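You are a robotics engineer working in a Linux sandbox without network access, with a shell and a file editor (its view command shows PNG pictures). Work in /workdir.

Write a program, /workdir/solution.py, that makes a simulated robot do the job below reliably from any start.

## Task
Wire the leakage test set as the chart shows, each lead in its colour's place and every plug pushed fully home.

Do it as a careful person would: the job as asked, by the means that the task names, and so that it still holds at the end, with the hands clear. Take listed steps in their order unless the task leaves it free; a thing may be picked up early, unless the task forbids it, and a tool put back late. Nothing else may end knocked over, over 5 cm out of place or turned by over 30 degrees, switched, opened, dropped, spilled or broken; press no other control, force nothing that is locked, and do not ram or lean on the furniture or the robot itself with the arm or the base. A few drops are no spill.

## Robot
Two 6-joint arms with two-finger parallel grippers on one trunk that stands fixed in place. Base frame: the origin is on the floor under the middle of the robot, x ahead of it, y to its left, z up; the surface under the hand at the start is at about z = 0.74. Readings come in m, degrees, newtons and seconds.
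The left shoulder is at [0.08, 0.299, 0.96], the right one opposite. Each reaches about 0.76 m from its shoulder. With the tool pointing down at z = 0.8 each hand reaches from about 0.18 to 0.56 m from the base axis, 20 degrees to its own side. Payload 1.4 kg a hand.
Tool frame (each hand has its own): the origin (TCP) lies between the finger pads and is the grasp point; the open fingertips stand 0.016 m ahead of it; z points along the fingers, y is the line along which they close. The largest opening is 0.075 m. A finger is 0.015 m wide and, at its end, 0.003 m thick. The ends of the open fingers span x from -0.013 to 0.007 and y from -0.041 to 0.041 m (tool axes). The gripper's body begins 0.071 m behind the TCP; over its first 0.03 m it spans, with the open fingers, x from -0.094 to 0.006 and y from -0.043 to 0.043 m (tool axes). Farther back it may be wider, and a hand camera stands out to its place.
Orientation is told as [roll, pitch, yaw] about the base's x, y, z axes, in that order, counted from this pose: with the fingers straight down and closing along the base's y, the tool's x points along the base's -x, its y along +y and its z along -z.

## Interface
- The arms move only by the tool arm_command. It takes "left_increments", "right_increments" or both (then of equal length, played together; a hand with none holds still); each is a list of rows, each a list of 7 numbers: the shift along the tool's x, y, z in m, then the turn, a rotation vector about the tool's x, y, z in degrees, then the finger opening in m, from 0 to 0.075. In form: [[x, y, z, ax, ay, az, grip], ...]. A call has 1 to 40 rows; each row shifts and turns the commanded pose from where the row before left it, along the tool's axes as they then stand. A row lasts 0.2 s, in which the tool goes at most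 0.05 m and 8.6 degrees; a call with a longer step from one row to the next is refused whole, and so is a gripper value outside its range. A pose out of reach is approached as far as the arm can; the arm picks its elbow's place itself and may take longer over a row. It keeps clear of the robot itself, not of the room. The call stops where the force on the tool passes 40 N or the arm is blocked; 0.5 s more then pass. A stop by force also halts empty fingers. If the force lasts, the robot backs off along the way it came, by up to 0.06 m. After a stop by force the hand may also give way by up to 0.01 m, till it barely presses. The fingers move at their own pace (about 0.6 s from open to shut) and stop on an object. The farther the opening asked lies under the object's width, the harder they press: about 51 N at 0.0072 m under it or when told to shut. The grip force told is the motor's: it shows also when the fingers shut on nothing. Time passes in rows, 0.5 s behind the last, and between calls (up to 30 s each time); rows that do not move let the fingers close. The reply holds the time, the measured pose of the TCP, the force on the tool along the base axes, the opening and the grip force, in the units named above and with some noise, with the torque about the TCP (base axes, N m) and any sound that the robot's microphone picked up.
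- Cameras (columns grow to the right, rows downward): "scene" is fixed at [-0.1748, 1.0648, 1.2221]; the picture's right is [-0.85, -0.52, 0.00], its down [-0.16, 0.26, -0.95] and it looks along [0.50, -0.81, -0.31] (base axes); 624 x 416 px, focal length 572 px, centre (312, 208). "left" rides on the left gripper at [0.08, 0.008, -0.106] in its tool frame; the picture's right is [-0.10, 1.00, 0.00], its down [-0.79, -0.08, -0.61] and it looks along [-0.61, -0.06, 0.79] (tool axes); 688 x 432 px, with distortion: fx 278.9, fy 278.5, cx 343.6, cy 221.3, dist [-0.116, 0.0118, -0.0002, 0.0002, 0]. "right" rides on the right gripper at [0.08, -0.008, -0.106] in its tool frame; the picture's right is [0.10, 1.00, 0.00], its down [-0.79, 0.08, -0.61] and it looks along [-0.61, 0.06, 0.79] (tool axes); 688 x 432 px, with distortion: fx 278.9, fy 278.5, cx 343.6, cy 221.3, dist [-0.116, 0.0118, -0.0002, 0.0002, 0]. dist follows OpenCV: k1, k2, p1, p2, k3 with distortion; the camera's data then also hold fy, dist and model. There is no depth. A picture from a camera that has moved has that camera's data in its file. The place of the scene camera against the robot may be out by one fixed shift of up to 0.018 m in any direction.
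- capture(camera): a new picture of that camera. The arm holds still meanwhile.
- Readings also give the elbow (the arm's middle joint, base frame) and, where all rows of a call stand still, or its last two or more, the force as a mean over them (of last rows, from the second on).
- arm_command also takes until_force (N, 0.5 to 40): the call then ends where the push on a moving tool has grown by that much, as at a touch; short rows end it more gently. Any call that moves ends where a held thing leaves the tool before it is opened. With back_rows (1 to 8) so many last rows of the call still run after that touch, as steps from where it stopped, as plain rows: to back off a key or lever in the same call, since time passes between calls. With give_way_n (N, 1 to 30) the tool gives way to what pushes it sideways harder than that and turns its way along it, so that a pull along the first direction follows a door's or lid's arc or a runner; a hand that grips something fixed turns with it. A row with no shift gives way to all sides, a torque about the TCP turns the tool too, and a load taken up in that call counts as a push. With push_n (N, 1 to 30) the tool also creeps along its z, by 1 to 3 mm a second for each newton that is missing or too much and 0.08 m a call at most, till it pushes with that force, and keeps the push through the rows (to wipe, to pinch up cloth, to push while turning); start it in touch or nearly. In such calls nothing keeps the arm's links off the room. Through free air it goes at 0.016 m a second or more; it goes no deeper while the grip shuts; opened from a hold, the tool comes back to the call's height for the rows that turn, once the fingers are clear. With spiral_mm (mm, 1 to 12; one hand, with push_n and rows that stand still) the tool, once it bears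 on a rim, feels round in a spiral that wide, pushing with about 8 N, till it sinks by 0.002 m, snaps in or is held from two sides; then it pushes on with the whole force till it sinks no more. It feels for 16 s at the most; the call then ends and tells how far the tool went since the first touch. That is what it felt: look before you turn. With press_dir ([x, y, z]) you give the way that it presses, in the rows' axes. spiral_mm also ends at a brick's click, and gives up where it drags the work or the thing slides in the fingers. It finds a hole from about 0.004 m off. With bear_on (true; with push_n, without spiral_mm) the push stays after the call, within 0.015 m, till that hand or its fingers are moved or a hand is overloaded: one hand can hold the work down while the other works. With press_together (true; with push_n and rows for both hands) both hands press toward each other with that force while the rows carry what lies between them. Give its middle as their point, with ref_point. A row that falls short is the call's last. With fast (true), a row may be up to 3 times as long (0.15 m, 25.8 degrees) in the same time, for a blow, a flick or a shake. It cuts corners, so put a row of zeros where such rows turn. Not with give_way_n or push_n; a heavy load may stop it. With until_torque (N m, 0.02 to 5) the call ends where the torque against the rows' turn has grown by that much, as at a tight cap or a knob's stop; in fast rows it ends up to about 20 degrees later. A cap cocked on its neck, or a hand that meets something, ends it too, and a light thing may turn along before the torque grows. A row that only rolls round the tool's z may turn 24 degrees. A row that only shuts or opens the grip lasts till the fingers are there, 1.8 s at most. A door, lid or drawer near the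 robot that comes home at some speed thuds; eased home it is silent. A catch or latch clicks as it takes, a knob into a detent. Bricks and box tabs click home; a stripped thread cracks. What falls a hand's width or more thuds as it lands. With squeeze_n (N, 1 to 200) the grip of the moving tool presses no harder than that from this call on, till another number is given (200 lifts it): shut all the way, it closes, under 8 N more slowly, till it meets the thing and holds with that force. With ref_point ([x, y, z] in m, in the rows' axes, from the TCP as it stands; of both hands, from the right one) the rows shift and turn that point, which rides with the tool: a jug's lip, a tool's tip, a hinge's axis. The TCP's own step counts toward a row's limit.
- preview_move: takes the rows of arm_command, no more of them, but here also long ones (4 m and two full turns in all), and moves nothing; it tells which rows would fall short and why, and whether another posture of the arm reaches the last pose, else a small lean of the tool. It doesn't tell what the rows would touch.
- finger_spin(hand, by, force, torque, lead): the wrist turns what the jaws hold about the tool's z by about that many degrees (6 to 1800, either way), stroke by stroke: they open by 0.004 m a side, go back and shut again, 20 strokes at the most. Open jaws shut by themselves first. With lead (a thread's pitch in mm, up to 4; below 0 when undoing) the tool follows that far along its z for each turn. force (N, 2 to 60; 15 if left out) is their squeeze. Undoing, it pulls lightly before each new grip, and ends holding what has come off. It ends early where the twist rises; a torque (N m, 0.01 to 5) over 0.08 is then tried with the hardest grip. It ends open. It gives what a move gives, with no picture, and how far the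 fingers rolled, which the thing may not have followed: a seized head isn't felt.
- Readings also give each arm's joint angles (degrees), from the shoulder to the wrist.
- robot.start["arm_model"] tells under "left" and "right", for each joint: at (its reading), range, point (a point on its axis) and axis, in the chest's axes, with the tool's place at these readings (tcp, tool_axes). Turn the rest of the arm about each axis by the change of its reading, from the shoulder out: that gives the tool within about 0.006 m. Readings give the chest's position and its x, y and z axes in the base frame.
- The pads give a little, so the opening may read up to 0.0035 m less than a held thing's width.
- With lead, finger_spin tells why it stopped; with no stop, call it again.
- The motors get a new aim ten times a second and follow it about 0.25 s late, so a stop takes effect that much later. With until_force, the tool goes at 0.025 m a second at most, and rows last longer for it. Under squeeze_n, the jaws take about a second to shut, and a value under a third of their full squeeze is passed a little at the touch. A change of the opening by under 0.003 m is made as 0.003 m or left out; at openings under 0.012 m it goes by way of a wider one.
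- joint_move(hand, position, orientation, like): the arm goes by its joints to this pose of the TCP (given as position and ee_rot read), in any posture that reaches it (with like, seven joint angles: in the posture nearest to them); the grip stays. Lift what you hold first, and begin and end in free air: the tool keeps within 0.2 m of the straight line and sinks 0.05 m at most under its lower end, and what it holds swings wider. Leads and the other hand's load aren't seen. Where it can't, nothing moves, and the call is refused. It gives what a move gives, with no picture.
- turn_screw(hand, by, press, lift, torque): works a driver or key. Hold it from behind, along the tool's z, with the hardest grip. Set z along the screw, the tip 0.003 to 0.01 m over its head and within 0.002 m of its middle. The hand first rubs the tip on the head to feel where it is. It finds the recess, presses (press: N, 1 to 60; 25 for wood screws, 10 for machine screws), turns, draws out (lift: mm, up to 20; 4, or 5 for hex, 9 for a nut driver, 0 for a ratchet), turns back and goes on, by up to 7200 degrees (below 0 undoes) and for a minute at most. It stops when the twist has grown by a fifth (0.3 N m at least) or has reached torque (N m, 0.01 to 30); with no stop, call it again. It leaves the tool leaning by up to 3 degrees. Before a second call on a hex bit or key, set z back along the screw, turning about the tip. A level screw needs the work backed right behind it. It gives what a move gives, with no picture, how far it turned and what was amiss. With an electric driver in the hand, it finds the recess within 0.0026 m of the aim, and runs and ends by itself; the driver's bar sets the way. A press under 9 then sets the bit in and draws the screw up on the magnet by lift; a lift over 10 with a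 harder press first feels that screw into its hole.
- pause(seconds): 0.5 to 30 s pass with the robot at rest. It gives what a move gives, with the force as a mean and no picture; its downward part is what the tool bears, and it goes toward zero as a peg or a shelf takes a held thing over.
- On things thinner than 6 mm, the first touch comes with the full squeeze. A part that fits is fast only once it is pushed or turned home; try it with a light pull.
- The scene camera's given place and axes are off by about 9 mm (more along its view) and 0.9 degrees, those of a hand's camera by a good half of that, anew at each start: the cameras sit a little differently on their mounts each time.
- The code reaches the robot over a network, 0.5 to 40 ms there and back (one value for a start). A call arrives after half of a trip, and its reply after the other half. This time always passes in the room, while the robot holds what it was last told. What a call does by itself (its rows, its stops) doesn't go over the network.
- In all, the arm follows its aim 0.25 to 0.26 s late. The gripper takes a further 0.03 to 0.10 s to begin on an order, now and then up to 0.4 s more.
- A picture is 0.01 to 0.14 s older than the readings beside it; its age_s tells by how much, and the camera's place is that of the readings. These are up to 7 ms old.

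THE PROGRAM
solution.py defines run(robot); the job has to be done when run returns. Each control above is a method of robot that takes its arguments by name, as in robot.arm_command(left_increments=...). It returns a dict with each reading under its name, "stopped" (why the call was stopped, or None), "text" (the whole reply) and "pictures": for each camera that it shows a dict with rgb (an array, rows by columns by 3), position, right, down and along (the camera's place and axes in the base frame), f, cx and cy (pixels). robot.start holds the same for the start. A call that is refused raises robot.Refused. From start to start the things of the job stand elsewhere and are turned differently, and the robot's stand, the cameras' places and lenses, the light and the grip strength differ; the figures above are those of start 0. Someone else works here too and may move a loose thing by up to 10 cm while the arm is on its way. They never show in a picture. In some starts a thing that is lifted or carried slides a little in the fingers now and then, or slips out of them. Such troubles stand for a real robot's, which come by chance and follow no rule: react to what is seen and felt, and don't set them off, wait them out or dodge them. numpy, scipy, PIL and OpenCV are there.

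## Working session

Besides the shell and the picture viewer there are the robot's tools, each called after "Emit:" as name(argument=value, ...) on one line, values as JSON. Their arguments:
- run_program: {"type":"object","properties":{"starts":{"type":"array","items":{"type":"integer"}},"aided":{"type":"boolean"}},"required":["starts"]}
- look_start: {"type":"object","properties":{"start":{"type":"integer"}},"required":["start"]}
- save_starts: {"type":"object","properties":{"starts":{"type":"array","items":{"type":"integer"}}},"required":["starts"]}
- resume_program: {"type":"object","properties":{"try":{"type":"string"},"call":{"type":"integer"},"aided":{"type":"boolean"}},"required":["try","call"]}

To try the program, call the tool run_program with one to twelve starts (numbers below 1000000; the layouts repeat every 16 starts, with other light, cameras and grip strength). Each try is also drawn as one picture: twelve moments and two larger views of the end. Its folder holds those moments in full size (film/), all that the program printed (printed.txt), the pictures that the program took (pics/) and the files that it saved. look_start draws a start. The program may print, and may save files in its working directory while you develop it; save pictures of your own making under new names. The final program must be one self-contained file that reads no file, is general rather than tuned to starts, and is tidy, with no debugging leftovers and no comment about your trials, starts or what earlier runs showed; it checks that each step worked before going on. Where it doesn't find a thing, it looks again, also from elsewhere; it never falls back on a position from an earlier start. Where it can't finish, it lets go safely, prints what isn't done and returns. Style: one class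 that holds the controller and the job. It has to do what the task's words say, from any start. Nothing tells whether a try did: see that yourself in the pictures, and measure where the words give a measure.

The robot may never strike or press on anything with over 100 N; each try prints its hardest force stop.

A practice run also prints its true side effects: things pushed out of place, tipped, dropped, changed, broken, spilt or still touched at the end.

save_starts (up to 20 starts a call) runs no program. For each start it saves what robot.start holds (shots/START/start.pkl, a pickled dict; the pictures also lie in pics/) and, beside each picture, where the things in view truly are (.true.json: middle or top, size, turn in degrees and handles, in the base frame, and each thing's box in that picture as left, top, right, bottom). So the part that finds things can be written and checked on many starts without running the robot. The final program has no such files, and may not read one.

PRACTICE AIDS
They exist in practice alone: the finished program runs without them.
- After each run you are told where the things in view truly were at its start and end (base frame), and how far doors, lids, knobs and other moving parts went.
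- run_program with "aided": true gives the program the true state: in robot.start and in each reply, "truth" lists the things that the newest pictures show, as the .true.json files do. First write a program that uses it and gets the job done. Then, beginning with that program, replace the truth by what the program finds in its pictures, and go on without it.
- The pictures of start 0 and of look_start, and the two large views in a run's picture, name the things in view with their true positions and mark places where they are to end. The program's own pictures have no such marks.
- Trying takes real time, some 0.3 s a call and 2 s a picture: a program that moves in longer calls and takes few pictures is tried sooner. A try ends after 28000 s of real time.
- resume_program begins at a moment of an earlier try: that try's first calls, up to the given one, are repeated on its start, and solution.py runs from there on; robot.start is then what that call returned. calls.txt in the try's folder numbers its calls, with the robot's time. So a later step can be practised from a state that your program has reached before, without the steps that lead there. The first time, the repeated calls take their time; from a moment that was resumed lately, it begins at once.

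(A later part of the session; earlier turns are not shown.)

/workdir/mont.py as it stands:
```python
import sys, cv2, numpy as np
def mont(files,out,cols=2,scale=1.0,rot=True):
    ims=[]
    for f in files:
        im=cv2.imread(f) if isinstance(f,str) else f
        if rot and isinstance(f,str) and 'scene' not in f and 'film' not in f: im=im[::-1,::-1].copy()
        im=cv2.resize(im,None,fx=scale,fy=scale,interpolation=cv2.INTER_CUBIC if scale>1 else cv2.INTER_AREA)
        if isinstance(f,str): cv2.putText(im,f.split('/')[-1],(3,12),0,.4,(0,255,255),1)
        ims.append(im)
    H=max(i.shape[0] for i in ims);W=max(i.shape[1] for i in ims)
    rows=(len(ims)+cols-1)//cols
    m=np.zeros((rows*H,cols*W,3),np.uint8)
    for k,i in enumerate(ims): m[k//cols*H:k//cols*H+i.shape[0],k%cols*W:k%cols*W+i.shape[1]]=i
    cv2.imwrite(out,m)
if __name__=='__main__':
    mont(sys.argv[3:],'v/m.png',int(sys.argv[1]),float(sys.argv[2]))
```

Emit:
run_program(starts=[512,513,514,515,519,526,527,530,532,534,535,542], aided=false)

```text
start 512: the program ran to its end; ended at 1040 s after 671 calls; force stops 0; side effects: none; picture: runs/043_start512/film.png
truly, at the start (base frame, m): blue test lead middle [0.37, 0.304, 0.743]; blue banana plug middle [0.475, 0.361, 0.747], turned -72.0 degrees; blue banana plug middle [0.49, 0.317, 0.747], turned -72.0 degrees; black test lead middle [0.282, 0.244, 0.743]; black banana plug middle [0.404, 0.253, 0.747], turned -97.0 degrees; black banana plug middle [0.395, 0.205, 0.747], turned -97.0 degrees; green test lead middle [0.303, 0.134, 0.744]; green banana plug middle [0.42, 0.159, 0.747], turned -87.0 degrees; green banana plug middle [0.421, 0.113, 0.747], turned -94.0 degrees; red test lead middle [0.346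, 0.092, 0.743]; red banana plug middle [0.456, 0.043, 0.747], turned -125.0 degrees; red banana plug middle [0.429, 0.006, 0.747], turned -123.0 degrees; yellow test lead middle [0.286, -0.046, 0.743]; yellow banana plug middle [0.406, -0.042, 0.747], turned -99.0 degrees; yellow banana plug middle [0.398, -0.088, 0.747], turned -99.0 degrees; dial panel middle [0.38, -0.388, 0.768], turned -90.0 degrees
truly, at the end (base frame, m): blue test lead middle [0.48, 0.025, 0.773]; blue banana plug middle [0.532, -0.078, 0.78], turned 8.0 degrees; blue banana plug middle [0.532, 0.098, 0.78], turned -94.0 degrees; black test lead middle [0.424, 0.233, 0.758]; black banana plug middle [0.532, 0.333, 0.78], turned -90.0 degrees; black banana plug middle [0.532, 0.138, 0.78], turned -90.0 degrees; green test lead middle [0.417, 0.024, 0.758]; green banana plug middle [0.532, 0.058, 0.78], turned -90.0 degrees; green banana plug middle [0.532, 0.002, 0.78], turned -90.0 degrees; red test lead middle [0.417, 0.264, 0.759]; red banana plug middle [0.532, 0.293, 0.78], turned -90.0 degrees; red banana plug middle [0.532, 0.233, 0.78], turned -90.0 degrees; yellow test lead middle [0.429, 0.079, 0.764]; yellow banana plug middle [0.532, 0.193, 0.78], turned -90.0 degrees; yellow banana plug middle [0.532, -0.038, 0.78], turned -90.0 degrees; dial panel middle [0.38, -0.388, 0.768], turned -90.0 degrees

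start 513: the program ran to its end; ended at 967 s after 626 calls; force stops 0; side effects: none; picture: runs/043_start513/film.png
truly, at the start (base frame, m): blue test lead middle [0.349, 0.356, 0.743]; blue banana plug middle [0.469, 0.356, 0.747], turned -102.0 degrees; blue banana plug middle [0.46, 0.311, 0.747], turned -102.0 degrees; black test lead middle [0.353, 0.21, 0.743]; black banana plug middle [0.466, 0.249, 0.747], turned -82.0 degrees; black banana plug middle [0.473, 0.204, 0.747], turned -82.0 degrees; green test lead middle [0.375, 0.12, 0.743]; green banana plug middle [0.491, 0.15, 0.747], turned -86.0 degrees; green banana plug middle [0.494, 0.104, 0.747], turned -86.0 degrees; red test lead middle [0.297, 0.001, 0.745]; red banana plug middle [0.398, 0.066, 0.747], turned -66.0 degrees; red banana plug middle [0.416, 0.022, 0.747], turned -72.0 degrees; yellow test lead middle [0.332, 0.001, 0.743]; yellow banana plug middle [0.444, -0.042, 0.747], turned -122.0 degrees; yellow banana plug middle [0.42, -0.081, 0.747], turned -121.0 degrees; dial panel middle [0.38, -0.388, 0.768], turned -90.0 degrees
truly, at the end (base frame, m): blue test lead middle [0.442, 0.008, 0.77]; blue banana plug middle [0.532, -0.078, 0.78], turned -90.0 degrees; blue banana plug middle [0.532, 0.098, 0.78], turned -90.0 degrees; black test lead middle [0.425, 0.233, 0.758]; black banana plug middle [0.532, 0.333, 0.78], turned -90.0 degrees; black banana plug middle [0.532, 0.138, 0.78], turned -90.0 degrees; green test lead middle [0.417, 0.034, 0.758]; green banana plug middle [0.532, 0.058, 0.78], turned -90.0 degrees; green banana plug middle [0.532, 0.002, 0.78], turned -90.0 degrees; red test lead middle [0.417, 0.26, 0.759]; red banana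 plug middle [0.532, 0.293, 0.78], turned -90.0 degrees; red banana plug middle [0.532, 0.233, 0.78], turned -90.0 degrees; yellow test lead middle [0.429, 0.079, 0.764]; yellow banana plug middle [0.532, 0.193, 0.78], turned -90.0 degrees; yellow banana plug middle [0.532, -0.038, 0.78], turned -90.0 degrees; dial panel middle [0.38, -0.388, 0.768], turned -90.0 degrees

start 514: the program ran to its end; ended at 1031 s after 662 calls; force stops 1, the hardest at 196 N; side effects: none; picture: runs/043_start514/film.png
truly, at the start (base frame, m): blue test lead middle [0.301, 0.216, 0.744]; blue banana plug middle [0.392, 0.296, 0.747], turned -58.0 degrees; blue banana plug middle [0.415, 0.256, 0.747], turned -59.0 degrees; black test lead middle [0.325, 0.231, 0.743]; black banana plug middle [0.439, 0.193, 0.747], turned -119.0 degrees; black banana plug middle [0.417, 0.153, 0.747], turned -120.0 degrees; green test lead middle [0.295, 0.106, 0.743]; green banana plug middle [0.415, 0.094, 0.747], turned -107.0 degrees; green banana plug middle [0.402, 0.05, 0.747], turned -107.0 degrees; red test lead middle [0.298, -0.024, 0.743]; red banana plug middle [0.417, -0.009, 0.747], turned -94.0 degrees; red banana plug middle [0.414, -0.055, 0.747], turned -94.0 degrees; yellow test lead middle [0.29, -0.142, 0.743]; yellow banana plug middle [0.395, -0.098, 0.747], turned -68.0 degrees; yellow banana plug middle [0.412, -0.14, 0.747], turned -68.0 degrees; dial panel middle [0.33, -0.438, 0.768], turned -90.0 degrees
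truly, at the end (base frame, m): blue test lead middle [0.393, -0.006, 0.777]; blue banana plug middle [0.482, 0.048, 0.78], turned -90.0 degrees; blue banana plug middle [0.482, -0.128, 0.78], turned -91.0 degrees; black test lead middle [0.395, 0.144, 0.774]; black banana plug middle [0.482, 0.283, 0.78], turned -89.0 degrees; black banana plug middle [0.482, 0.088, 0.78], turned -90.0 degrees; green test lead middle [0.367, -0.024, 0.758]; green banana plug middle [0.482, 0.008, 0.78], turned -90.0 degrees; green banana plug middle [0.482, -0.048, 0.78], turned -90.0 degrees; red test lead middle [0.367, 0.209, 0.759]; red banana plug middle [0.482, 0.243, 0.78], turned -90.0 degrees; red banana plug middle [0.482, 0.183, 0.78], turned -90.0 degrees; yellow test lead middle [0.384, 0.015, 0.767]; yellow banana plug middle [0.482, 0.143, 0.78], turned -90.0 degrees; yellow banana plug middle [0.482, -0.088, 0.78], turned -90.0 degrees; dial panel middle [0.33, -0.438, 0.768], turned -90.0 degrees

start 515: the program ran to its end; ended at 1032 s after 672 calls; force stops 0; side effects: none; picture: runs/043_start515/film.png
truly, at the start (base frame, m): blue test lead middle [0.308, 0.147, 0.743]; blue banana plug middle [0.421, 0.189, 0.747], turned -81.0 degrees; blue banana plug middle [0.427, 0.144, 0.747], turned -83.0 degrees; black test lead middle [0.304, 0.079, 0.744]; black banana plug middle [0.422, 0.1, 0.747], turned -89.0 degrees; black banana plug middle [0.422, 0.053, 0.747], turned -95.0 degrees; green test lead middle [0.362, -0.049, 0.743]; green banana plug middle [0.472, 0.0, 0.747], turned -77.0 degrees; green banana plug middle [0.482, -0.045, 0.747], turned -77.0 degrees; red test lead middle [0.325, -0.145, 0.743]; red banana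 plug middle [0.432, -0.09, 0.747], turned -74.0 degrees; red banana plug middle [0.444, -0.134, 0.747], turned -74.0 degrees; yellow test lead middle [0.319, -0.206, 0.744]; yellow banana plug middle [0.44, -0.211, 0.747], turned -102.0 degrees; yellow banana plug middle [0.427, -0.256, 0.747], turned -103.0 degrees; green pointer knob middle [0.36, -0.31, 0.749], turned -75.0 degrees
truly, at the end (base frame, m): blue test lead middle [0.436, -0.152, 0.789]; blue banana plug middle [0.532, -0.228, 0.78], turned 133.0 degrees; blue banana plug middle [0.532, -0.052, 0.78], turned -90.0 degrees; black test lead middle [0.424, 0.087, 0.759]; black banana plug middle [0.532, 0.183, 0.78], turned -90.0 degrees; black banana plug middle [0.532, -0.012, 0.78], turned -90.0 degrees; green test lead middle [0.417, -0.125, 0.758]; green banana plug middle [0.532, -0.092, 0.78], turned -90.0 degrees; green banana plug middle [0.533, -0.148, 0.78], turned -90.0 degrees; red test lead middle [0.416, 0.116, 0.76]; red banana plug middle [0.532, 0.143, 0.78], turned -90.0 degrees; red banana plug middle [0.532, 0.083, 0.78], turned -90.0 degrees; yellow test lead middle [0.429, -0.071, 0.765]; yellow banana plug middle [0.532, 0.043, 0.78], turned -90.0 degrees; yellow banana plug middle [0.533, -0.188, 0.78], turned -90.0 degrees; yellow switch deck middle [0.357, -0.369, 0.767], turned -110.0 degrees

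start 519: the program ran to its end; ended at 923 s after 610 calls; force stops 0; side effects: none; picture: runs/043_start519/film.png
truly, at the start (base frame, m): blue test lead middle [0.238, 0.28, 0.744]; blue banana plug middle [0.339, 0.351, 0.747], turned -68.0 degrees; blue banana plug middle [0.35, 0.308, 0.747], turned -62.0 degrees; black test lead middle [0.242, 0.255, 0.746]; black banana plug middle [0.364, 0.254, 0.747], turned -101.0 degrees; black banana plug middle [0.352, 0.21, 0.747], turned -101.0 degrees; green test lead middle [0.26, 0.119, 0.744]; green banana plug middle [0.376, 0.151, 0.747], turned -86.0 degrees; green banana plug middle [0.379, 0.105, 0.747], turned -86.0 degrees; red test lead middle [0.267, 0.06, 0.743]; red banana plug middle [0.387, 0.063, 0.747], turned -100.0 degrees; red banana plug middle [0.379, 0.017, 0.747], turned -100.0 degrees; yellow test lead middle [0.305, -0.07, 0.743]; yellow banana plug middle [0.422, -0.043, 0.747], turned -88.0 degrees; yellow banana plug middle [0.423, -0.089, 0.747], turned -88.0 degrees; green pointer knob middle [0.31, -0.16, 0.749], turned -75.0 degrees
truly, at the end (base frame, m): blue test lead middle [0.422, 0.059, 0.79]; blue banana plug middle [0.482, 0.098, 0.78], turned -89.0 degrees; blue banana plug middle [0.482, -0.077, 0.78], turned 91.0 degrees; black test lead middle [0.418, 0.189, 0.783]; black banana plug middle [0.482, 0.332, 0.78], turned -88.0 degrees; black banana plug middle [0.482, 0.138, 0.78], turned -90.0 degrees; green test lead middle [0.368, 0.021, 0.758]; green banana plug middle [0.482, 0.058, 0.78], turned -90.0 degrees; green banana plug middle [0.482, 0.002, 0.78], turned -90.0 degrees; red test lead middle [0.416, 0.201, 0.776]; red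 banana plug middle [0.482, 0.293, 0.78], turned -90.0 degrees; red banana plug middle [0.482, 0.233, 0.78], turned -90.0 degrees; yellow test lead middle [0.385, 0.064, 0.763]; yellow banana plug middle [0.482, 0.193, 0.78], turned -90.0 degrees; yellow banana plug middle [0.482, -0.038, 0.78], turned -90.0 degrees; dial panel middle [0.33, -0.388, 0.768], turned -90.0 degrees

start 526: the program ran to its end; ended at 1267 s after 818 calls; force stops 0; side effects: none; picture: runs/043_start526/film.png
truly, at the start (base frame, m): blue test lead middle [0.367, 0.197, 0.743]; blue banana plug middle [0.484, 0.222, 0.747], turned -89.0 degrees; blue banana plug middle [0.485, 0.176, 0.747], turned -89.0 degrees; black test lead middle [0.281, 0.073, 0.743]; black banana plug middle [0.399, 0.095, 0.747], turned -91.0 degrees; black banana plug middle [0.398, 0.049, 0.747], turned -91.0 degrees; green test lead middle [0.357, -0.043, 0.743]; green banana plug middle [0.47, -0.003, 0.747], turned -82.0 degrees; green banana plug middle [0.477, -0.049, 0.747], turned -82.0 degrees; red test lead middle [0.286, -0.131, 0.743]; red banana plug middle [0.397, -0.081, 0.747], turned -76.0 degrees; red banana plug middle [0.403, -0.126, 0.747], turned -78.0 degrees; yellow test lead middle [0.319, -0.2, 0.744]; yellow banana plug middle [0.439, -0.2, 0.747], turned -101.0 degrees; yellow banana plug middle [0.43, -0.245, 0.747], turned -102.0 degrees; green pointer knob middle [0.36, -0.31, 0.749], turned -75.0 degrees
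truly, at the end (base frame, m): blue test lead middle [0.441, -0.137, 0.772]; blue banana plug middle [0.532, -0.228, 0.78], turned -90.0 degrees; blue banana plug middle [0.532, -0.052, 0.78], turned -90.0 degrees; black test lead middle [0.426, 0.085, 0.753]; black banana plug middle [0.532, 0.183, 0.78], turned -90.0 degrees; black banana plug middle [0.532, -0.012, 0.78], turned -90.0 degrees; green test lead middle [0.419, -0.106, 0.758]; green banana plug middle [0.532, -0.092, 0.78], turned -91.0 degrees; green banana plug middle [0.532, -0.148, 0.78], turned -90.0 degrees; red test lead middle [0.448, 0.063, 0.761]; red banana plug middle [0.532, 0.143, 0.78], turned -90.0 degrees; red banana plug middle [0.532, 0.083, 0.78], turned 71.0 degrees; yellow test lead middle [0.454, -0.055, 0.767]; yellow banana plug middle [0.532, 0.043, 0.78], turned 88.0 degrees; yellow banana plug middle [0.532, -0.188, 0.78], turned -118.0 degrees; yellow switch deck middle [0.357, -0.369, 0.767], turned -110.0 degrees

start 527: the program ran to its end; ended at 1061 s after 672 calls; force stops 1, the hardest at 40 N; side effects: none; picture: runs/043_start527/film.png
truly, at the start (base frame, m): blue test lead middle [0.287, 0.076, 0.743]; blue banana plug middle [0.391, 0.136, 0.747], turned -71.0 degrees; blue banana plug middle [0.406, 0.092, 0.747], turned -71.0 degrees; black test lead middle [0.376, 0.112, 0.744]; black banana plug middle [0.496, 0.129, 0.747], turned -96.0 degrees; black banana plug middle [0.491, 0.083, 0.747], turned -96.0 degrees; green test lead middle [0.354, 0.003, 0.743]; green banana plug middle [0.471, 0.032, 0.747], turned -87.0 degrees; green banana plug middle [0.473, -0.014, 0.747], turned -87.0 degrees; red test lead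 middle [0.357, -0.091, 0.743]; red banana plug middle [0.475, -0.113, 0.747], turned -112.0 degrees; red banana plug middle [0.458, -0.156, 0.747], turned -112.0 degrees; yellow test lead middle [0.339, -0.267, 0.743]; yellow banana plug middle [0.459, -0.264, 0.747], turned -100.0 degrees; yellow banana plug middle [0.451, -0.31, 0.747], turned -100.0 degrees; green pointer knob middle [0.36, -0.36, 0.749], turned -75.0 degrees
truly, at the end (base frame, m): blue test lead middle [0.439, -0.186, 0.775]; blue banana plug middle [0.532, -0.278, 0.78], turned -90.0 degrees; blue banana plug middle [0.532, -0.102, 0.78], turned -90.0 degrees; black test lead middle [0.425, 0.036, 0.756]; black banana plug middle [0.532, 0.133, 0.78], turned -90.0 degrees; black banana plug middle [0.532, -0.062, 0.78], turned -90.0 degrees; green test lead middle [0.421, -0.185, 0.764]; green banana plug middle [0.533, -0.142, 0.78], turned -98.0 degrees; green banana plug middle [0.532, -0.198, 0.78], turned -90.0 degrees; red test lead middle [0.417, 0.065, 0.759]; red banana plug middle [0.532, 0.093, 0.78], turned -90.0 degrees; red banana plug middle [0.532, 0.033, 0.78], turned -90.0 degrees; yellow test lead middle [0.431, -0.124, 0.759]; yellow banana plug middle [0.532, -0.007, 0.78], turned -90.0 degrees; yellow banana plug middle [0.533, -0.238, 0.78], turned -90.0 degrees; yellow switch deck middle [0.357, -0.419, 0.767], turned -110.0 degrees

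start 530: the program ran to its end; ended at 1051 s after 671 calls; force stops 0; side effects: none; picture: runs/043_start530/film.png
truly, at the start (base frame, m): blue test lead middle [0.301, 0.216, 0.744]; blue banana plug middle [0.392, 0.296, 0.747], turned -58.0 degrees; blue banana plug middle [0.415, 0.256, 0.747], turned -58.0 degrees; black test lead middle [0.325, 0.231, 0.743]; black banana plug middle [0.439, 0.194, 0.747], turned -119.0 degrees; black banana plug middle [0.417, 0.153, 0.747], turned -120.0 degrees; green test lead middle [0.295, 0.106, 0.743]; green banana plug middle [0.415, 0.095, 0.747], turned -107.0 degrees; green banana plug middle [0.402, 0.051, 0.747], turned -107.0 degrees; red test lead middle [0.298, -0.024, 0.743]; red banana plug middle [0.417, -0.009, 0.747], turned -94.0 degrees; red banana plug middle [0.414, -0.055, 0.747], turned -94.0 degrees; yellow test lead middle [0.29, -0.142, 0.743]; yellow banana plug middle [0.395, -0.097, 0.747], turned -68.0 degrees; yellow banana plug middle [0.412, -0.14, 0.747], turned -68.0 degrees; dial panel middle [0.33, -0.438, 0.768], turned -90.0 degrees
truly, at the end (base frame, m): blue test lead middle [0.394, -0.007, 0.778]; blue banana plug middle [0.482, 0.048, 0.78], turned -90.0 degrees; blue banana plug middle [0.482, -0.127, 0.78], turned 89.0 degrees; black test lead middle [0.396, 0.144, 0.776]; black banana plug middle [0.482, 0.283, 0.78], turned -89.0 degrees; black banana plug middle [0.482, 0.088, 0.78], turned -90.0 degrees; green test lead middle [0.367, -0.025, 0.758]; green banana plug middle [0.482, 0.008, 0.78], turned -90.0 degrees; green banana plug middle [0.482, -0.048, 0.78], turned -90.0 degrees; red test lead middle [0.367, 0.21, 0.759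]; red banana plug middle [0.482, 0.243, 0.78], turned -90.0 degrees; red banana plug middle [0.482, 0.183, 0.78], turned -90.0 degrees; yellow test lead middle [0.384, 0.015, 0.768]; yellow banana plug middle [0.482, 0.143, 0.78], turned -90.0 degrees; yellow banana plug middle [0.482, -0.088, 0.78], turned -90.0 degrees; dial panel middle [0.33, -0.438, 0.768], turned -90.0 degrees

start 532: the program ran to its end; ended at 1046 s after 658 calls; force stops 1, the hardest at 63 N; side effects: none; picture: runs/043_start532/film.png
truly, at the start (base frame, m): blue test lead middle [0.33, 0.189, 0.743]; blue banana plug middle [0.418, 0.27, 0.747], turned -58.0 degrees; blue banana plug middle [0.442, 0.23, 0.747], turned -58.0 degrees; black test lead middle [0.285, 0.097, 0.744]; black banana plug middle [0.391, 0.147, 0.747], turned -71.0 degrees; black banana plug middle [0.406, 0.106, 0.747], turned -84.0 degrees; green test lead middle [0.297, 0.074, 0.744]; green banana plug middle [0.42, 0.049, 0.747], turned -112.0 degrees; green banana plug middle [0.39, 0.009, 0.747], turned -108.0 degrees; red test lead middle [0.327, -0.027, 0.743]; red banana plug middle [0.445, -0.043, 0.747], turned -109.0 degrees; red banana plug middle [0.431, -0.087, 0.747], turned -109.0 degrees; yellow test lead middle [0.307, -0.122, 0.743]; yellow banana plug middle [0.421, -0.16, 0.747], turned -119.0 degrees; yellow banana plug middle [0.399, -0.2, 0.747], turned -119.0 degrees; green pointer knob middle [0.31, -0.26, 0.749], turned -75.0 degrees
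truly, at the end (base frame, m): blue test lead middle [0.392, -0.091, 0.769]; blue banana plug middle [0.482, -0.178, 0.78], turned -90.0 degrees; blue banana plug middle [0.482, -0.002, 0.78], turned -90.0 degrees; black test lead middle [0.384, 0.109, 0.765]; black banana plug middle [0.482, 0.233, 0.78], turned -90.0 degrees; black banana plug middle [0.482, 0.038, 0.78], turned -90.0 degrees; green test lead middle [0.369, -0.079, 0.759]; green banana plug middle [0.482, -0.042, 0.78], turned -89.0 degrees; green banana plug middle [0.482, -0.098, 0.78], turned -90.0 degrees; red test lead middle [0.366, 0.158, 0.761]; red banana plug middle [0.482, 0.193, 0.78], turned -90.0 degrees; red banana plug middle [0.482, 0.133, 0.78], turned -90.0 degrees; yellow test lead middle [0.379, -0.018, 0.765]; yellow banana plug middle [0.482, 0.093, 0.78], turned -90.0 degrees; yellow banana plug middle [0.482, -0.138, 0.78], turned -90.0 degrees; dial panel middle [0.33, -0.488, 0.768], turned -90.0 degrees

start 534: the program ran to its end; ended at 1016 s after 620 calls; force stops 0; side effects: none; picture: runs/043_start534/film.png
truly, at the start (base frame, m): blue test lead middle [0.349, 0.205, 0.744]; blue banana plug middle [0.451, 0.27, 0.747], turned -66.0 degrees; blue banana plug middle [0.468, 0.227, 0.747], turned -71.0 degrees; black test lead middle [0.375, 0.146, 0.743]; black banana plug middle [0.491, 0.178, 0.747], turned -83.0 degrees; black banana plug middle [0.493, 0.132, 0.747], turned -86.0 degrees; green test lead middle [0.313, 0.013, 0.743]; green banana plug middle [0.417, 0.072, 0.747], turned -72.0 degrees; green banana plug middle [0.432, 0.028, 0.747], turned -72.0 degrees; red test lead middle [0.307, -0.102, 0.743]; red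 banana plug middle [0.417, -0.054, 0.747], turned -77.0 degrees; red banana plug middle [0.427, -0.099, 0.747], turned -77.0 degrees; yellow test lead middle [0.369, -0.203, 0.743]; yellow banana plug middle [0.481, -0.158, 0.747], turned -78.0 degrees; yellow banana plug middle [0.49, -0.203, 0.747], turned -79.0 degrees; dial panel middle [0.38, -0.488, 0.768], turned -90.0 degrees
truly, at the end (base frame, m): blue test lead middle [0.442, -0.091, 0.769]; blue banana plug middle [0.532, -0.178, 0.78], turned -90.0 degrees; blue banana plug middle [0.532, -0.002, 0.78], turned -90.0 degrees; black test lead middle [0.424, 0.129, 0.758]; black banana plug middle [0.532, 0.233, 0.78], turned -89.0 degrees; black banana plug middle [0.532, 0.038, 0.78], turned -90.0 degrees; green test lead middle [0.418, -0.082, 0.757]; green banana plug middle [0.532, -0.042, 0.78], turned -90.0 degrees; green banana plug middle [0.532, -0.098, 0.78], turned -90.0 degrees; red test lead middle [0.417, 0.159, 0.76]; red banana plug middle [0.532, 0.193, 0.78], turned -90.0 degrees; red banana plug middle [0.532, 0.133, 0.78], turned -90.0 degrees; yellow test lead middle [0.429, -0.021, 0.762]; yellow banana plug middle [0.532, 0.093, 0.78], turned -90.0 degrees; yellow banana plug middle [0.532, -0.138, 0.78], turned -90.0 degrees; dial panel middle [0.38, -0.488, 0.768], turned -90.0 degrees

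start 535: the program ran to its end; ended at 2013 s after 1385 calls; force stops 0; side effects: none; picture: runs/043_start535/film.png
truly, at the start (base frame, m): blue test lead middle [0.237, 0.28, 0.744]; blue banana plug middle [0.339, 0.351, 0.747], turned -68.0 degrees; blue banana plug middle [0.35, 0.308, 0.747], turned -62.0 degrees; black test lead middle [0.242, 0.255, 0.746]; black banana plug middle [0.364, 0.254, 0.747], turned -101.0 degrees; black banana plug middle [0.352, 0.21, 0.747], turned -101.0 degrees; green test lead middle [0.26, 0.119, 0.744]; green banana plug middle [0.376, 0.151, 0.747], turned -86.0 degrees; green banana plug middle [0.379, 0.105, 0.747], turned -86.0 degrees; red test lead middle [0.267, 0.061, 0.743]; red banana plug middle [0.387, 0.063, 0.747], turned -100.0 degrees; red banana plug middle [0.379, 0.018, 0.747], turned -100.0 degrees; yellow test lead middle [0.305, -0.07, 0.743]; yellow banana plug middle [0.422, -0.043, 0.747], turned -88.0 degrees; yellow banana plug middle [0.423, -0.089, 0.747], turned -88.0 degrees; green pointer knob middle [0.31, -0.16, 0.749], turned -75.0 degrees
truly, at the end (base frame, m): blue test lead middle [0.382, 0.002, 0.769]; blue banana plug middle [0.482, -0.078, 0.78], turned -62.0 degrees; blue banana plug middle [0.482, 0.098, 0.78], turned -90.0 degrees; black test lead middle [0.374, 0.231, 0.782]; black banana plug middle [0.482, 0.333, 0.78], turned -90.0 degrees; black banana plug middle [0.482, 0.138, 0.78], turned -90.0 degrees; green test lead middle [0.369, 0.026, 0.761]; green banana plug middle [0.482, 0.058, 0.78], turned -90.0 degrees; green banana plug middle [0.482, 0.002, 0.78], turned -90.0 degrees; red test lead middle [0.387, 0.298, 0.816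]; red banana plug middle [0.482, 0.293, 0.78], turned -90.0 degrees; red banana plug middle [0.482, 0.233, 0.78], turned -90.0 degrees; yellow test lead middle [0.381, 0.069, 0.774]; yellow banana plug middle [0.482, 0.193, 0.78], turned -90.0 degrees; yellow banana plug middle [0.482, -0.038, 0.78], turned -90.0 degrees; dial panel middle [0.33, -0.388, 0.768], turned -90.0 degrees
A step did not work: a blue plug lies out of reach
A step did not work: a blue plug lies out of reach

start 542: the program ran to its end; ended at 1095 s after 682 calls; force stops 0; side effects: none; picture: runs/043_start542/film.png
truly, at the start (base frame, m): blue test lead middle [0.367, 0.197, 0.743]; blue banana plug middle [0.484, 0.222, 0.747], turned -89.0 degrees; blue banana plug middle [0.485, 0.176, 0.747], turned -89.0 degrees; black test lead middle [0.281, 0.073, 0.743]; black banana plug middle [0.399, 0.095, 0.747], turned -91.0 degrees; black banana plug middle [0.398, 0.049, 0.747], turned -91.0 degrees; green test lead middle [0.357, -0.043, 0.743]; green banana plug middle [0.47, -0.003, 0.747], turned -82.0 degrees; green banana plug middle [0.477, -0.049, 0.747], turned -82.0 degrees; red test lead middle [0.286, -0.131, 0.743]; red banana plug middle [0.397, -0.081, 0.747], turned -76.0 degrees; red banana plug middle [0.403, -0.126, 0.747], turned -78.0 degrees; yellow test lead middle [0.319, -0.2, 0.744]; yellow banana plug middle [0.439, -0.2, 0.747], turned -101.0 degrees; yellow banana plug middle [0.43, -0.245, 0.747], turned -102.0 degrees; green pointer knob middle [0.36, -0.31, 0.749], turned -75.0 degrees
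truly, at the end (base frame, m): blue test lead middle [0.442, -0.138, 0.766]; blue banana plug middle [0.532, -0.228, 0.78], turned -90.0 degrees; blue banana plug middle [0.532, -0.052, 0.78], turned -90.0 degrees; black test lead middle [0.43, 0.065, 0.761]; black banana plug middle [0.532, 0.183, 0.78], turned -89.0 degrees; black banana plug middle [0.532, -0.012, 0.78], turned -90.0 degrees; green test lead middle [0.417, -0.122, 0.758]; green banana plug middle [0.532, -0.092, 0.78], turned -90.0 degrees; green banana plug middle [0.532, -0.148, 0.78], turned -90.0 degrees; red test lead middle [0.465, 0.049, 0.782]; red banana plug middle [0.532, 0.143, 0.78], turned -89.0 degrees; red banana plug middle [0.532, 0.083, 0.78], turned -92.0 degrees; yellow test lead middle [0.467, -0.057, 0.783]; yellow banana plug middle [0.532, -0.188, 0.78], turned -91.0 degrees; yellow banana plug middle [0.532, 0.043, 0.78], turned -90.0 degrees; yellow switch deck middle [0.357, -0.369, 0.767], turned -110.0 degrees
```

```bash
cd /workdir; ls runs/043_start514; head -5 runs/043_start514/calls.txt; for s in 514 532 527; do echo == $s; grep -n -i -B6 -A5 "force" runs/043_start$s/calls.txt | grep -v until_force | head -40; done; cat pv.py; cat runs/043_start535/printed.txt
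```

```text
calls.txt
film
film.png
pics
printed.txt
solution.py
1 2.1 s arm_command
2 3.1 s arm_command
3 5.8 s arm_command
4 5.8 s capture
5 7.8 s arm_command
== 514
== 532
== 527
"""python3 pv.py RUN COLS SCALE k...  -> montage of the k-th snaps"""
import sys,glob,cv2,numpy as np
from mont import mont
def files(run): return [f for f in sorted(glob.glob(sorted(glob.glob(f'/workdir/runs/{run}*'))[0]+'/pics/*.png'),key=lambda f:int(f.split('/')[-1].split('_')[0])) if not f.split('/')[-1].startswith('000') and 'scene' not in f]
if __name__=='__main__':
    F=files(sys.argv[1]); ims=[]
    for k in sys.argv[4:]:
        im=cv2.imread(F[int(k)])[::-1,::-1]
        im=np.ascontiguousarray((255*(im/255.)**.8).astype(np.uint8)); cv2.putText(im,'p'+k,(3,22),0,.7,(0,255,255),2); ims.append(im)
    mont(ims,'v/m.png',int(sys.argv[2]),float(sys.argv[3]))
A step did not work: a blue plug lies out of reach
A step did not work: a blue plug lies out of reach
```

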